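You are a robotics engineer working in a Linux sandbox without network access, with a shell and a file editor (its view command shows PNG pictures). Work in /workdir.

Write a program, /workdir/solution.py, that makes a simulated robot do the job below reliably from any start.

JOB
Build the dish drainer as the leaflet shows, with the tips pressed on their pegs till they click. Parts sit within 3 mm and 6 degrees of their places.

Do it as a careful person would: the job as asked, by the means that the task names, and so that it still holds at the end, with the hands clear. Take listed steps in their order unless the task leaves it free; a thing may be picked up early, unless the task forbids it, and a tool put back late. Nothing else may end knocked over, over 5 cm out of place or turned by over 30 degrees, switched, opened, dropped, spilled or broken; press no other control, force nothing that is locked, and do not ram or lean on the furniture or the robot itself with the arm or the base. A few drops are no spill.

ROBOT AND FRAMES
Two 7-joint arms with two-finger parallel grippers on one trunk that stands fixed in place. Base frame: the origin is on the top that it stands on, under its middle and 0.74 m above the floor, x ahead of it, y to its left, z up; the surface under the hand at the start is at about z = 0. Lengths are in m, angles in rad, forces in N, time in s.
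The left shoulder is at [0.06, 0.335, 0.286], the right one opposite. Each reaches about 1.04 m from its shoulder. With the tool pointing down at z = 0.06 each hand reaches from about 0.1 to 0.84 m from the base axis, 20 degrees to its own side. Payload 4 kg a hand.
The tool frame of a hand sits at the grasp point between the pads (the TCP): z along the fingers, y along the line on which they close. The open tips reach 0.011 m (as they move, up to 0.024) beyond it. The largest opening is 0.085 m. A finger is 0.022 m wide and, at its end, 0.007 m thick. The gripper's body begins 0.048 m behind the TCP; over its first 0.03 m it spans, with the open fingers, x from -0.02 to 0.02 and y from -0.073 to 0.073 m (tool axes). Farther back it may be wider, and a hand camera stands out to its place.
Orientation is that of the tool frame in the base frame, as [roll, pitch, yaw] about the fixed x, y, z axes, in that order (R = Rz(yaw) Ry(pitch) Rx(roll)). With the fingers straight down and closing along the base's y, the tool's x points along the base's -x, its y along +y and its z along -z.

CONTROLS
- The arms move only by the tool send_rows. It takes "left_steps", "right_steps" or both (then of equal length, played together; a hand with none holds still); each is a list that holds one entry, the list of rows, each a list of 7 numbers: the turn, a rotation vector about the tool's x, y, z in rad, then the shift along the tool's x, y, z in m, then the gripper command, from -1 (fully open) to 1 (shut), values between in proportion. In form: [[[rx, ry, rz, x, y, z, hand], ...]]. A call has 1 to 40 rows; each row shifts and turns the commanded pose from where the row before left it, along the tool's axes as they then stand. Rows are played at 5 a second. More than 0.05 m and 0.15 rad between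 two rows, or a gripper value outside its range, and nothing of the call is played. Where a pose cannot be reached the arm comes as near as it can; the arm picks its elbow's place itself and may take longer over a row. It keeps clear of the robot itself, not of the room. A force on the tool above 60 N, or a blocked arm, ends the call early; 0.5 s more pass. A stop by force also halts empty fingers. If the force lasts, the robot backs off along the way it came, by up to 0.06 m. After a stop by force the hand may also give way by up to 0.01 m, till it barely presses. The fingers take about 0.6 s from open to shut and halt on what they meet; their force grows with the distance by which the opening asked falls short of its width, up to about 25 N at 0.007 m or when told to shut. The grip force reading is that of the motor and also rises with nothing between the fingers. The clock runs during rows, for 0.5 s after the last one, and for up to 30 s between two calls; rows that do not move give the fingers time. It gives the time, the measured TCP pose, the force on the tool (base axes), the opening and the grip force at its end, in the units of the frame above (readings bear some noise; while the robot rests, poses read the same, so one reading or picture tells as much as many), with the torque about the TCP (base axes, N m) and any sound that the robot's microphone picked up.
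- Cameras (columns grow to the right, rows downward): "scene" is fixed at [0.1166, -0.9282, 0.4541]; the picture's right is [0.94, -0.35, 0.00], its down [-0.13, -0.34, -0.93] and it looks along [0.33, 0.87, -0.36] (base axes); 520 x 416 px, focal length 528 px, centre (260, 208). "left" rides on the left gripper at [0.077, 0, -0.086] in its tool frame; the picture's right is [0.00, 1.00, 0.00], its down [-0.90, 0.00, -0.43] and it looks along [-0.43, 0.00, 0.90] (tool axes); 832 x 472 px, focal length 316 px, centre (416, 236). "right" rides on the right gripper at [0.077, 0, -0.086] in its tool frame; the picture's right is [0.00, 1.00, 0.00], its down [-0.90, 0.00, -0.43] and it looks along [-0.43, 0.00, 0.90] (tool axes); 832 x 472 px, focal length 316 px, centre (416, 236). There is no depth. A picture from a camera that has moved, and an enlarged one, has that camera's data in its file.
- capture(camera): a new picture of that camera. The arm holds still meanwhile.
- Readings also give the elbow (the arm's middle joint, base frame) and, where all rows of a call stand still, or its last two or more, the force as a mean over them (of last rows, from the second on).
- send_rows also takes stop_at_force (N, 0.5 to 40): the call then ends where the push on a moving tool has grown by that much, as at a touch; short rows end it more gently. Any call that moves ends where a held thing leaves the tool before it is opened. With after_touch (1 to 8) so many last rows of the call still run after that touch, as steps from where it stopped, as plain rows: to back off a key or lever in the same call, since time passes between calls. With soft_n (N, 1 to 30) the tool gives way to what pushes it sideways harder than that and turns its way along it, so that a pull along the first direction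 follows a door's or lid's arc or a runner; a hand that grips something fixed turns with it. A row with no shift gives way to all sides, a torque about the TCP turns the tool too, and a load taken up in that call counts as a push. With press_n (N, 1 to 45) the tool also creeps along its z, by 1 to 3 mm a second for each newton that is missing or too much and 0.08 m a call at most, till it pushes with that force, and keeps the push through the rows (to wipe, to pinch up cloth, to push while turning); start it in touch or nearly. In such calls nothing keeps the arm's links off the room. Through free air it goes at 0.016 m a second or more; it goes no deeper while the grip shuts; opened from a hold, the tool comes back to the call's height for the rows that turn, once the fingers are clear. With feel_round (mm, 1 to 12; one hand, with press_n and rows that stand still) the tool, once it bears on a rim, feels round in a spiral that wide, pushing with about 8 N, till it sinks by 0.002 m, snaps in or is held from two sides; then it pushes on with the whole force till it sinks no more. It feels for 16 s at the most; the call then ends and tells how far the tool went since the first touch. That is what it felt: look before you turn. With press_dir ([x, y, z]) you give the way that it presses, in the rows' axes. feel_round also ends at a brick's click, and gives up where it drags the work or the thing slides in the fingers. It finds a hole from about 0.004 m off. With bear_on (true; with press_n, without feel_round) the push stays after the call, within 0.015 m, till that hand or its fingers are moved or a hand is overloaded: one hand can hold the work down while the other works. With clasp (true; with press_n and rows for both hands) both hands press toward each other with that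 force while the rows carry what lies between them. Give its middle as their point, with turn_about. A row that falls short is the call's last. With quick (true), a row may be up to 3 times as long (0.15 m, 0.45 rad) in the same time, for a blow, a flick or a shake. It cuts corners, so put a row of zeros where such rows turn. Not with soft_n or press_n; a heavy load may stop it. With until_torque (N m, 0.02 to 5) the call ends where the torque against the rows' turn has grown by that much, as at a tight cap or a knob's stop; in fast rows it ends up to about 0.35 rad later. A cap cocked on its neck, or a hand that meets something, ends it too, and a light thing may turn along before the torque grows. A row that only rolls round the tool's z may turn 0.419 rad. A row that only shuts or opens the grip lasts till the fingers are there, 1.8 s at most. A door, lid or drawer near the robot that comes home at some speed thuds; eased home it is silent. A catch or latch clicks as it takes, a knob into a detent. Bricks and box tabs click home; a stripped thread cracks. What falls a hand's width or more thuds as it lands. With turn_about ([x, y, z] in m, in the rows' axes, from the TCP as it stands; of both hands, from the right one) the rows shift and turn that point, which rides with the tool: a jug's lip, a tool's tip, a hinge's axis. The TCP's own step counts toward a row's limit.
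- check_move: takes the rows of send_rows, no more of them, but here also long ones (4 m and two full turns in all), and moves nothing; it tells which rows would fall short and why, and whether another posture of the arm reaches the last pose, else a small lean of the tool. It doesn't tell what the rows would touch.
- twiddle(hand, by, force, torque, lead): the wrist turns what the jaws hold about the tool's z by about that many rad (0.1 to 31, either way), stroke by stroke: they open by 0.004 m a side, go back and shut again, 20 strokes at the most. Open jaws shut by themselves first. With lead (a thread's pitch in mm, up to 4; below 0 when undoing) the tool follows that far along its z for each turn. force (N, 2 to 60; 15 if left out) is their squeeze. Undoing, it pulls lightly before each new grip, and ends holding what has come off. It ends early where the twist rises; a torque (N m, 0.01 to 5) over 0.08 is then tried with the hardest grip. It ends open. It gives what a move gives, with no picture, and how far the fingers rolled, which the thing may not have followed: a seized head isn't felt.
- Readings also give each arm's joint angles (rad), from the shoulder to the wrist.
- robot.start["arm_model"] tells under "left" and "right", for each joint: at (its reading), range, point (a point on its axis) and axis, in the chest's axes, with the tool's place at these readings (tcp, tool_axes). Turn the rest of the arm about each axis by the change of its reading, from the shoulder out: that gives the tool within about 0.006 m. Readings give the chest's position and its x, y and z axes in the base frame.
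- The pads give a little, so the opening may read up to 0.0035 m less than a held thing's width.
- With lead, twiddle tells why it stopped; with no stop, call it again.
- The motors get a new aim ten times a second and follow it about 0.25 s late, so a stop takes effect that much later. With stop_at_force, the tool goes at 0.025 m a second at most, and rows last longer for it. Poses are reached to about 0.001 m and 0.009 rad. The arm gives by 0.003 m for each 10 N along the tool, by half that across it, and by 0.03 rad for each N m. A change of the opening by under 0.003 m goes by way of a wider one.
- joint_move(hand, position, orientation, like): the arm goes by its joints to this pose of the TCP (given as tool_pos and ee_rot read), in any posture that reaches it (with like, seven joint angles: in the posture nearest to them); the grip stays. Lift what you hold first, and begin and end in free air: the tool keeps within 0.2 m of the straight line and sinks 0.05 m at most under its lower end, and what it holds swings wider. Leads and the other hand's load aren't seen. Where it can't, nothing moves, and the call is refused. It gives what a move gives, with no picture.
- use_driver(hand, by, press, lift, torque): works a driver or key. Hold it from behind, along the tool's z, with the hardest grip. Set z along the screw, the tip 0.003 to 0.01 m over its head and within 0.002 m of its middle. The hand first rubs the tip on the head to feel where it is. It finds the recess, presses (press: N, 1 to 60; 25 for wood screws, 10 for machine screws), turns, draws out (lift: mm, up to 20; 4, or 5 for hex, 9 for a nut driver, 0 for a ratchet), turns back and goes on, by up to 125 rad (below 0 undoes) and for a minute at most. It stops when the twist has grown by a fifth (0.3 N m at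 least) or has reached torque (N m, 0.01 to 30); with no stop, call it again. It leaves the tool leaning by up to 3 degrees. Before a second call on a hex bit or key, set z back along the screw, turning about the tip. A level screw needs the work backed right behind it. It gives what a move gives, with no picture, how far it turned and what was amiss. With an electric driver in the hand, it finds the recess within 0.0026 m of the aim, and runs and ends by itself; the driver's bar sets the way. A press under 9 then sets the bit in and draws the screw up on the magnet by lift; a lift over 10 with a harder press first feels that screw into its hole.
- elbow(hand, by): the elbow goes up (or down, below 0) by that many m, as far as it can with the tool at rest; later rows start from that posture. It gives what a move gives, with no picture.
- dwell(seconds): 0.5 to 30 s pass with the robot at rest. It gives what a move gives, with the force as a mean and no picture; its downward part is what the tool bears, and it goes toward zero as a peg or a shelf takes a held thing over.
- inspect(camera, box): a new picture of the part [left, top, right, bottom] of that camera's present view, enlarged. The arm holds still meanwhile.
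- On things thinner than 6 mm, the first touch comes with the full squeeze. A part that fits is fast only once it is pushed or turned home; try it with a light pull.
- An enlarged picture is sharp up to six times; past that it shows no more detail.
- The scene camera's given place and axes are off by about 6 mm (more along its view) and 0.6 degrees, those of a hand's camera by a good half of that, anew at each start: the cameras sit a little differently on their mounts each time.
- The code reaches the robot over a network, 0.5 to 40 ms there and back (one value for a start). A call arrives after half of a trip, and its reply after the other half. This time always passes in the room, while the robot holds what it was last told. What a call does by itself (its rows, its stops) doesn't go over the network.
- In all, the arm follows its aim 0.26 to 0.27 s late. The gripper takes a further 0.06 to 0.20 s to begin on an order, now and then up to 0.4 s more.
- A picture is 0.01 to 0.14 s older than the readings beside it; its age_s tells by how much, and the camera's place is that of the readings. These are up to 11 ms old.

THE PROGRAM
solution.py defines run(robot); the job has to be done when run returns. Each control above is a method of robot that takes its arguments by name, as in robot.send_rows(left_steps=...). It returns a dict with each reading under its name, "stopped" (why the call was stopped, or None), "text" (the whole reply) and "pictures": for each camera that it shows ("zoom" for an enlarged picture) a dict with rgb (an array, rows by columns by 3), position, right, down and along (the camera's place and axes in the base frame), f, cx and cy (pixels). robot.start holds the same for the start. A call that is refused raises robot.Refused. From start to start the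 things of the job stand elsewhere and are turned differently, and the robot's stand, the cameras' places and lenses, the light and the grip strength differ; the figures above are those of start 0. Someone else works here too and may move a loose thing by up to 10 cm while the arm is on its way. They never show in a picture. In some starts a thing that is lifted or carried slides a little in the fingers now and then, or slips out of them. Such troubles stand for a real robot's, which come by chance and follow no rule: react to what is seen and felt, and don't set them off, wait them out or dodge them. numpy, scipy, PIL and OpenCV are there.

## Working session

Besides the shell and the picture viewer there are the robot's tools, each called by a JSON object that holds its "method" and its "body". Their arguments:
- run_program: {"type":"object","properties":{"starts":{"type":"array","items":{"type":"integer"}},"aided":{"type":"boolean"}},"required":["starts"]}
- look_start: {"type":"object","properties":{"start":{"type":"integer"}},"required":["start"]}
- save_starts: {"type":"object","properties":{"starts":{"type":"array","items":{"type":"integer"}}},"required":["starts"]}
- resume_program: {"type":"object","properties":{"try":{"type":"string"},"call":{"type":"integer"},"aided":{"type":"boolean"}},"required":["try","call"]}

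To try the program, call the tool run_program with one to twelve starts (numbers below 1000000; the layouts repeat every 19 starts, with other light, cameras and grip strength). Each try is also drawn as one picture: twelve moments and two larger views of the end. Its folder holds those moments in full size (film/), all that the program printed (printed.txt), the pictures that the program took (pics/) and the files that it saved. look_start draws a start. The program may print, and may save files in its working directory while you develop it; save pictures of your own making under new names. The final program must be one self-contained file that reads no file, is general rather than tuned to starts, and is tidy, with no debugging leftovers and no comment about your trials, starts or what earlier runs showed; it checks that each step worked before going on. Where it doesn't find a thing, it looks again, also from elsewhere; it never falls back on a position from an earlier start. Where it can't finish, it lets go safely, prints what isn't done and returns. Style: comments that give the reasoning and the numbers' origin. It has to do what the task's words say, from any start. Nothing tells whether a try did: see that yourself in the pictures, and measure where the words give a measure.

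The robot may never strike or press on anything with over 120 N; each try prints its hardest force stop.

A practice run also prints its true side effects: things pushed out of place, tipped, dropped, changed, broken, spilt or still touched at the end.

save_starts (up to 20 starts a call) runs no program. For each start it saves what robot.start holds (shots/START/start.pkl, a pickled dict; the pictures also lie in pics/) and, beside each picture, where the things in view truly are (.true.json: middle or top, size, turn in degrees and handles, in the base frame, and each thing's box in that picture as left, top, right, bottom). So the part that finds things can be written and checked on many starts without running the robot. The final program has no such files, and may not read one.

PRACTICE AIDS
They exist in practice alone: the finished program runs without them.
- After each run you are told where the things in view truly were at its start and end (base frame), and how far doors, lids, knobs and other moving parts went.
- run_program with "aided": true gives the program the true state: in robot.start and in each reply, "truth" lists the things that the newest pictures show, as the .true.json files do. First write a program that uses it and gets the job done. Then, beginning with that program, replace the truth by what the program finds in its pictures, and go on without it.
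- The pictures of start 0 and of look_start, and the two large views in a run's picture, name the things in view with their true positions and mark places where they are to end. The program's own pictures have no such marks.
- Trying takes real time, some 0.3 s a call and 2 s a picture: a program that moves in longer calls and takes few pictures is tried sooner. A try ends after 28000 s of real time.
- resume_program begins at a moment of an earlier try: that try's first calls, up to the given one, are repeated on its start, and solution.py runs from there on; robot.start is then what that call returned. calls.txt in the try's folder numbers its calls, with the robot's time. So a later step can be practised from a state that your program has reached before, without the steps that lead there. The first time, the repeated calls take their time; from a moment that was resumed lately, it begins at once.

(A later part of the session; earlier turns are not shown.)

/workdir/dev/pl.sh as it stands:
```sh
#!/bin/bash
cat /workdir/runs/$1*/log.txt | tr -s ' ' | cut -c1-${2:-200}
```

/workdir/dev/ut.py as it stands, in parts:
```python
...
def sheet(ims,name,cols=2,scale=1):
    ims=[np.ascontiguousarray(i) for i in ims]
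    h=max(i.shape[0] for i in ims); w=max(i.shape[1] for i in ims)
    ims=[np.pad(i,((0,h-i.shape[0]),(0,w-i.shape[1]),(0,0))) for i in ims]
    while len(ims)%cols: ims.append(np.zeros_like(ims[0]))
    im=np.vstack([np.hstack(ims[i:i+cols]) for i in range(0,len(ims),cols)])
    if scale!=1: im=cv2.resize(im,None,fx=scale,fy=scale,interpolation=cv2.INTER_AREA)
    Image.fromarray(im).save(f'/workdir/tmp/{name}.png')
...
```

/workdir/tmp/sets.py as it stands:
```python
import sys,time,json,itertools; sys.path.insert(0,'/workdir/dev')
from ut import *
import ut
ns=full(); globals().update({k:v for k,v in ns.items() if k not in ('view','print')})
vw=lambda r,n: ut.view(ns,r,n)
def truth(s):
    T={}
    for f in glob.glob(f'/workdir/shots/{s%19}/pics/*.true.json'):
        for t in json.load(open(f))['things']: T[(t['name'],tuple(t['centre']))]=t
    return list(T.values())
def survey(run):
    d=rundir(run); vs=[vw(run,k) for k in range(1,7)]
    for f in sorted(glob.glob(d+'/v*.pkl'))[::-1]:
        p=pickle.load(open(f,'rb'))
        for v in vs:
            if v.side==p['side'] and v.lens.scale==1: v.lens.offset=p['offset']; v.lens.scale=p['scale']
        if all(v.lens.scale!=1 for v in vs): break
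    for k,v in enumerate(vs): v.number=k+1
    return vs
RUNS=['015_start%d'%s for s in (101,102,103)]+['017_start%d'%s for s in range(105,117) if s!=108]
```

{"method": "run_program", "body": {"starts": [129,130,131,132,133,134]}}

```text
start 129: the program ran to its end; ended at 1511 s after 689 calls; force stops 0; side effects: none; picture: runs/020_start129/film.png
truly, at the start (base frame, m): drainer rail middle [0.227, 0.292, 0.011], turned 98.0 degrees; drainer rail middle [0.207, -0.06, 0.011], turned -42.0 degrees; tall plate hoop middle [0.482, 0.348, 0.064], turned -94.0 degrees; tall plate hoop middle [0.44, 0.351, 0.064], turned -94.0 degrees; tall plate hoop middle [0.524, 0.345, 0.064], turned -94.0 degrees; low plate hoop middle [0.397, 0.354, 0.046], turned -94.0 degrees; low plate hoop middle [0.355, 0.356, 0.046], turned -94.0 degrees; glass peg middle [0.317, -0.202, 0.058], turned 80.0 degrees; glass peg middle [0.361, -0.21, 0.058], turned 80.0 degrees; glass peg middle [0.406, -0.219, 0.058], turned 80.0 degrees; cutlery cup middle [0.542, -0.387, 0.04], turned 42.0 degrees; cup divider middle [0.45, -0.227, 0.054], turned -100.0 degrees; cup divider middle [0.493, -0.235, 0.054], turned -100.0 degrees; peg tip middle [0.299, -0.32, 0.01], turned 5.0 degrees; peg tip middle [0.38, -0.343, 0.01], turned -122.0 degrees; peg tip middle [0.261, -0.377, 0.01], turned -28.0 degrees
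truly, at the end (base frame, m): drainer rail middle [0.365, 0.088, 0.019], turned 90.0 degrees; drainer rail middle [0.465, 0.088, 0.019], turned -90.0 degrees; tall plate hoop middle [0.416, 0.087, 0.064], turned 179.0 degrees; tall plate hoop middle [0.434, 0.178, 0.033], turned -33.0 degrees; tall plate hoop middle [0.415, 0.122, 0.064], turned -1.0 degrees; low plate hoop middle [0.415, 0.052, 0.046], turned 0.0 degrees; low plate hoop middle [0.451, 0.281, 0.024], turned -56.0 degrees; glass peg middle [0.317, -0.202, 0.058], turned 80.0 degrees; glass peg middle [0.361, -0.21, 0.058], turned 80.0 degrees; glass peg middle [0.406, -0.219, 0.058], turned 80.0 degrees; cutlery cup middle [0.542, -0.387, 0.04], turned 42.0 degrees; cup divider middle [0.45, -0.227, 0.054], turned -100.0 degrees; cup divider middle [0.493, -0.235, 0.054], turned -100.0 degrees; peg tip middle [0.299, -0.32, 0.01], turned 5.0 degrees; peg tip middle [0.38, -0.343, 0.01], turned -122.0 degrees; peg tip middle [0.261, -0.377, 0.01], turned -28.0 degrees
rail 1: it slipped out of the fingers
rail 2: it slipped out of the fingers
hoop 4: it slipped out of the fingers
hoop 4: the low hoop that is missing was not found
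hoop 3: it slipped out of the fingers
hoop 2: it is not where it was
hoop 2: it slipped out of the fingers
hoop 1: it slipped out of the fingers
hoop 1: the tall hoop that is missing was not found
time limit
done: rail 1 rail 2 hoop 4 hoop 3 hoop 2

start 130: the program ran to its end; ended at 1560 s after 615 calls; force stops 0; side effects: none; picture: runs/020_start130/film.png
truly, at the start (base frame, m): drainer rail middle [0.196, 0.13, 0.011], turned -41.0 degrees; drainer rail middle [0.122, -0.152, 0.011], turned 44.0 degrees; tall plate hoop middle [0.442, 0.407, 0.064], turned -84.0 degrees; tall plate hoop middle [0.4, 0.403, 0.064], turned -84.0 degrees; tall plate hoop middle [0.484, 0.412, 0.064], turned -84.0 degrees; low plate hoop middle [0.357, 0.399, 0.046], turned -84.0 degrees; low plate hoop middle [0.315, 0.394, 0.046], turned -84.0 degrees; glass peg middle [0.367, -0.104, 0.058], turned 88.0 degrees; glass peg middle [0.412, -0.106, 0.058], turned 88.0 degrees; glass peg middle [0.457, -0.108, 0.058], turned 88.0 degrees; cutlery cup middle [0.393, -0.264, 0.04], turned 170.0 degrees; cup divider middle [0.502, -0.11, 0.054], turned -92.0 degrees; cup divider middle [0.546, -0.112, 0.054], turned -92.0 degrees; peg tip middle [0.16, 0.005, 0.01], turned -177.0 degrees; peg tip middle [0.313, -0.082, 0.01], turned -42.0 degrees; peg tip middle [0.291, -0.27, 0.01], turned -41.0 degrees
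truly, at the end (base frame, m): drainer rail middle [0.196, 0.13, 0.011], turned -41.0 degrees; drainer rail middle [0.122, -0.153, 0.011], turned 43.0 degrees; tall plate hoop middle [0.442, 0.407, 0.064], turned -84.0 degrees; tall plate hoop middle [0.4, 0.403, 0.064], turned -84.0 degrees; tall plate hoop middle [0.484, 0.412, 0.064], turned -84.0 degrees; low plate hoop middle [0.357, 0.399, 0.046], turned -84.0 degrees; low plate hoop middle [0.315, 0.394, 0.046], turned -84.0 degrees; glass peg middle [0.353, 0.054, 0.058], turned 105.0 degrees; glass peg middle [0.415, 0.054, 0.058], turned 105.0 degrees; glass peg middle [0.476, 0.054, 0.058], turned 104.0 degrees; cutlery cup middle [0.429, -0.076, 0.047], turned 90.0 degrees; cup divider middle [0.503, -0.111, 0.054], turned -92.0 degrees; cup divider middle [0.546, -0.112, 0.054], turned -92.0 degrees; peg tip middle [0.476, 0.054, 0.105], turned 113.0 degrees; peg tip middle [0.415, 0.054, 0.105], turned 109.0 degrees; peg tip middle [0.353, 0.054, 0.105], turned 43.0 degrees
tip 1: it slipped out of the fingers
tip 2: it slipped out of the fingers
tip 3: it slipped out of the fingers
cup: it slipped out of the fingers
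cup: the cup that is missing was not found
cup: there is none that a hand can get at
done: peg 1 peg 2 peg 3 tip 1 tip 2 tip 3

start 131: the program ran to its end; ended at 1572 s after 731 calls; force stops 0; side effects: none; picture: runs/020_start131/film.png
truly, at the start (base frame, m): drainer rail middle [0.15, 0.073, 0.011], turned 53.0 degrees; drainer rail middle [0.191, -0.207, 0.011], turned -125.0 degrees; tall plate hoop middle [0.459, 0.281, 0.064], turned -117.0 degrees; tall plate hoop middle [0.422, 0.301, 0.064], turned -117.0 degrees; tall plate hoop middle [0.496, 0.262, 0.064], turned -117.0 degrees; low plate hoop middle [0.383, 0.321, 0.046], turned -117.0 degrees; low plate hoop middle [0.346, 0.34, 0.046], turned -117.0 degrees; glass peg middle [0.312, -0.256, 0.058], turned 91.0 degrees; glass peg middle [0.357, -0.256, 0.058], turned 91.0 degrees; glass peg middle [0.402, -0.255, 0.058], turned 91.0 degrees; cutlery cup middle [0.531, -0.364, 0.04], turned 69.0 degrees; cup divider middle [0.447, -0.255, 0.054], turned -89.0 degrees; cup divider middle [0.491, -0.254, 0.054], turned -89.0 degrees; peg tip middle [0.365, -0.319, 0.01], turned 81.0 degrees; peg tip middle [0.353, -0.386, 0.01], turned 124.0 degrees; peg tip middle [0.47, -0.447, 0.01], turned 165.0 degrees
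truly, at the end (base frame, m): drainer rail middle [0.15, 0.073, 0.011], turned 53.0 degrees; drainer rail middle [0.191, -0.207, 0.011], turned -125.0 degrees; tall plate hoop middle [0.459, 0.281, 0.064], turned -117.0 degrees; tall plate hoop middle [0.422, 0.301, 0.064], turned -117.0 degrees; tall plate hoop middle [0.496, 0.262, 0.064], turned -117.0 degrees; low plate hoop middle [0.383, 0.321, 0.046], turned -117.0 degrees; low plate hoop middle [0.346, 0.34, 0.046], turned -117.0 degrees; glass peg middle [0.41, -0.207, 0.02], turned 155.0 degrees; glass peg middle [0.415, -0.096, 0.058], turned -158.0 degrees; glass peg middle [0.477, -0.096, 0.058], turned -50.0 degrees; cutlery cup middle [0.455, -0.366, 0.04], turned 70.0 degrees; cup divider middle [0.45, -0.258, 0.054], turned -90.0 degrees; cup divider middle [0.494, -0.257, 0.054], turned -90.0 degrees; peg tip middle [0.365, -0.319, 0.01], turned 81.0 degrees; peg tip middle [0.353, -0.386, 0.01], turned 124.0 degrees; peg tip middle [0.47, -0.447, 0.01], turned 165.0 degrees
peg 1: it slipped out of the fingers
peg 2: it slipped out of the fingers
peg 3: it slipped out of the fingers
peg 3: the other hand can't take it over
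peg 3: the other hand can't take it over
peg 3: the other hand can't take it over
peg 3: the other hand can't take it over
peg 3: the other hand can't take it over
peg 3: the other hand can't take it over
peg 3: the other hand can't take it over
peg 3: the other hand can't take it over
peg 3: the other hand can't take it over
tip 1: it is not between the fingers
time limit
done: peg 1 peg 2

start 132: the program ran to its end; ended at 1512 s after 669 calls; force stops 0; side effects: none; picture: runs/020_start132/film.png
truly, at the start (base frame, m): drainer rail middle [0.18, 0.127, 0.011], turned -33.0 degrees; drainer rail middle [0.156, -0.087, 0.011], turned 161.0 degrees; tall plate hoop middle [0.392, 0.299, 0.064], turned -88.0 degrees; tall plate hoop middle [0.35, 0.297, 0.064], turned -88.0 degrees; tall plate hoop middle [0.434, 0.3, 0.064], turned -88.0 degrees; low plate hoop middle [0.307, 0.296, 0.046], turned -88.0 degrees; low plate hoop middle [0.265, 0.294, 0.046], turned -88.0 degrees; glass peg middle [0.29, -0.265, 0.058], turned 73.0 degrees; glass peg middle [0.333, -0.279, 0.058], turned 73.0 degrees; glass peg middle [0.376, -0.292, 0.058], turned 73.0 degrees; cutlery cup middle [0.484, -0.454, 0.04], turned 132.0 degrees; cup divider middle [0.42, -0.305, 0.054], turned -107.0 degrees; cup divider middle [0.462, -0.317, 0.054], turned -107.0 degrees; peg tip middle [0.269, -0.418, 0.01], turned 115.0 degrees; peg tip middle [0.601, -0.283, 0.01], turned -62.0 degrees; hoop holder middle [0.349, 0.297, 0.015], turned -88.0 degrees
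truly, at the end (base frame, m): drainer rail middle [0.365, 0.037, 0.019], turned -90.0 degrees; drainer rail middle [0.465, 0.039, 0.019], turned -90.0 degrees; tall plate hoop middle [0.423, 0.239, 0.018], turned -86.0 degrees; tall plate hoop middle [0.199, -0.021, 0.005], turned 151.0 degrees; tall plate hoop middle [0.415, 0.038, 0.064], turned 1.0 degrees; low plate hoop middle [0.415, 0.002, 0.046], turned -179.0 degrees; low plate hoop middle [0.454, -0.033, 0.024], turned -173.0 degrees; glass peg middle [0.29, -0.265, 0.058], turned 73.0 degrees; glass peg middle [0.333, -0.279, 0.058], turned 73.0 degrees; glass peg middle [0.376, -0.292, 0.058], turned 73.0 degrees; cutlery cup middle [0.484, -0.454, 0.04], turned 132.0 degrees; cup divider middle [0.42, -0.305, 0.054], turned -107.0 degrees; cup divider middle [0.462, -0.317, 0.054], turned -107.0 degrees; peg tip middle [0.269, -0.418, 0.01], turned 115.0 degrees; peg tip middle [0.601, -0.283, 0.01], turned -62.0 degrees; peg tip middle [0.162, -0.226, 0.01], turned 114.0 degrees
hoop 4: it slipped out of the fingers
hoop 4: the low hoop that is missing was not found
hoop 3: it slipped out of the fingers
hoop 2: it is not where it was
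hoop 2: it slipped out of the fingers
hoop 2: the tall hoop that is missing was not found
hoop 2: there is none that a hand can get at
hoop 1: there is none that a hand can get at
hoop 1: there is none that a hand can get at
time limit
done: rail 1 rail 2 hoop 4 hoop 3

start 133: the program ran to its end; ended at 1628 s after 758 calls; force stops 0; side effects: dd cup is still touched; picture: runs/020_start133/film.png
truly, at the start (base frame, m): drainer rail middle [0.187, 0.247, 0.011], turned 71.0 degrees; drainer rail middle [0.166, -0.017, 0.011], turned -125.0 degrees; tall plate hoop middle [0.43, 0.369, 0.064], turned -83.0 degrees; tall plate hoop middle [0.389, 0.364, 0.064], turned -83.0 degrees; tall plate hoop middle [0.472, 0.375, 0.064], turned -83.0 degrees; low plate hoop middle [0.345, 0.358, 0.046], turned -83.0 degrees; low plate hoop middle [0.304, 0.353, 0.046], turned -83.0 degrees; glass peg middle [0.32, -0.233, 0.058], turned 93.0 degrees; glass peg middle [0.365, -0.231, 0.058], turned 93.0 degrees; glass peg middle [0.41, -0.229, 0.058], turned 93.0 degrees; cutlery cup middle [0.508, -0.364, 0.04], turned -109.0 degrees; cup divider middle [0.455, -0.226, 0.054], turned -87.0 degrees; cup divider middle [0.499, -0.224, 0.054], turned -87.0 degrees; peg tip middle [0.17, -0.348, 0.01], turned 57.0 degrees; peg tip middle [0.224, -0.186, 0.01], turned 172.0 degrees; peg tip middle [0.362, -0.365, 0.01], turned 87.0 degrees
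truly, at the end (base frame, m): drainer rail middle [0.187, 0.247, 0.011], turned 71.0 degrees; drainer rail middle [0.166, -0.017, 0.011], turned -125.0 degrees; tall plate hoop middle [0.43, 0.369, 0.064], turned -83.0 degrees; tall plate hoop middle [0.389, 0.364, 0.064], turned -83.0 degrees; tall plate hoop middle [0.472, 0.375, 0.064], turned -83.0 degrees; low plate hoop middle [0.345, 0.358, 0.046], turned -83.0 degrees; low plate hoop middle [0.304, 0.353, 0.046], turned -83.0 degrees; glass peg middle [0.353, -0.046, 0.058], turned 134.0 degrees; glass peg middle [0.415, -0.046, 0.058], turned -79.0 degrees; glass peg middle [0.477, -0.046, 0.058], turned -133.0 degrees; cutlery cup middle [0.4, 0.002, 0.217], turned -50.0 degrees; cup divider middle [0.456, -0.233, 0.054], turned -87.0 degrees; cup divider middle [0.499, -0.224, 0.054], turned -87.0 degrees; peg tip middle [0.353, -0.046, 0.105], turned -26.0 degrees; peg tip middle [0.415, -0.046, 0.105], turned -116.0 degrees; peg tip middle [0.477, -0.046, 0.105], turned 98.0 degrees
peg 1: it slipped out of the fingers
peg 2: it slipped out of the fingers
peg 3: it slipped out of the fingers
tip 1: it slipped out of the fingers
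tip 2: it slipped out of the fingers
tip 3: it slipped out of the fingers
cup: it slipped out of the fingers
cup: the fingers met something on their way to it
cup: the fingers met something on their way to it
cup: the fingers met something on their way to it
cup: the fingers met something on their way to it
cup: the fingers met something on their way to it
time limit
done: peg 1 peg 2 peg 3 tip 1 tip 2 tip 3

start 134: the program ran to its end; ended at 1546 s after 706 calls; force stops 0; side effects: none; picture: runs/020_start134/film.png
truly, at the start (base frame, m): drainer rail middle [0.256, 0.112, 0.011], turned -104.0 degrees; drainer rail middle [0.161, -0.093, 0.011], turned -88.0 degrees; tall plate hoop middle [0.46, 0.34, 0.064], turned -83.0 degrees; tall plate hoop middle [0.418, 0.335, 0.064], turned -83.0 degrees; tall plate hoop middle [0.502, 0.345, 0.064], turned -83.0 degrees; low plate hoop middle [0.375, 0.33, 0.046], turned -83.0 degrees; low plate hoop middle [0.333, 0.325, 0.046], turned -83.0 degrees; glass peg middle [0.34, -0.229, 0.058], turned 77.0 degrees; glass peg middle [0.384, -0.238, 0.058], turned 77.0 degrees; glass peg middle [0.428, -0.248, 0.058], turned 77.0 degrees; cutlery cup middle [0.267, -0.102, 0.04], turned 4.0 degrees; cup divider middle [0.472, -0.258, 0.054], turned -103.0 degrees; cup divider middle [0.515, -0.268, 0.054], turned -103.0 degrees; peg tip middle [0.289, -0.337, 0.01], turned -123.0 degrees; peg tip middle [0.243, -0.288, 0.01], turned -174.0 degrees; peg tip middle [0.644, -0.364, 0.01], turned 156.0 degrees
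truly, at the end (base frame, m): drainer rail middle [0.364, 0.087, 0.019], turned -90.0 degrees; drainer rail middle [0.464, 0.089, 0.019], turned -90.0 degrees; tall plate hoop middle [0.414, 0.124, 0.064], turned -179.0 degrees; tall plate hoop middle [0.414, 0.16, 0.064], turned 1.0 degrees; tall plate hoop middle [0.414, 0.088, 0.064], turned 1.0 degrees; low plate hoop middle [0.414, 0.051, 0.046], turned 1.0 degrees; low plate hoop middle [0.314, 0.175, 0.021], turned -55.0 degrees; glass peg middle [0.34, -0.229, 0.058], turned 77.0 degrees; glass peg middle [0.384, -0.238, 0.058], turned 77.0 degrees; glass peg middle [0.428, -0.248, 0.058], turned 77.0 degrees; cutlery cup middle [0.267, -0.102, 0.04], turned 4.0 degrees; cup divider middle [0.472, -0.258, 0.054], turned -103.0 degrees; cup divider middle [0.515, -0.268, 0.054], turned -103.0 degrees; peg tip middle [0.289, -0.337, 0.01], turned -123.0 degrees; peg tip middle [0.243, -0.288, 0.01], turned -174.0 degrees; peg tip middle [0.644, -0.364, 0.01], turned 156.0 degrees
rail 1: it slipped out of the fingers
rail 2: it slipped out of the fingers
hoop 4: it slipped out of the fingers
hoop 4: the low hoop that is missing was not found
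hoop 3: it slipped out of the fingers
hoop 3: it slipped out of the fingers
hoop 2: it is not where it was
hoop 2: it slipped out of the fingers
hoop 1: it slipped out of the fingers
time limit
done: rail 1 rail 2 hoop 4 hoop 3 hoop 2 hoop 1
```

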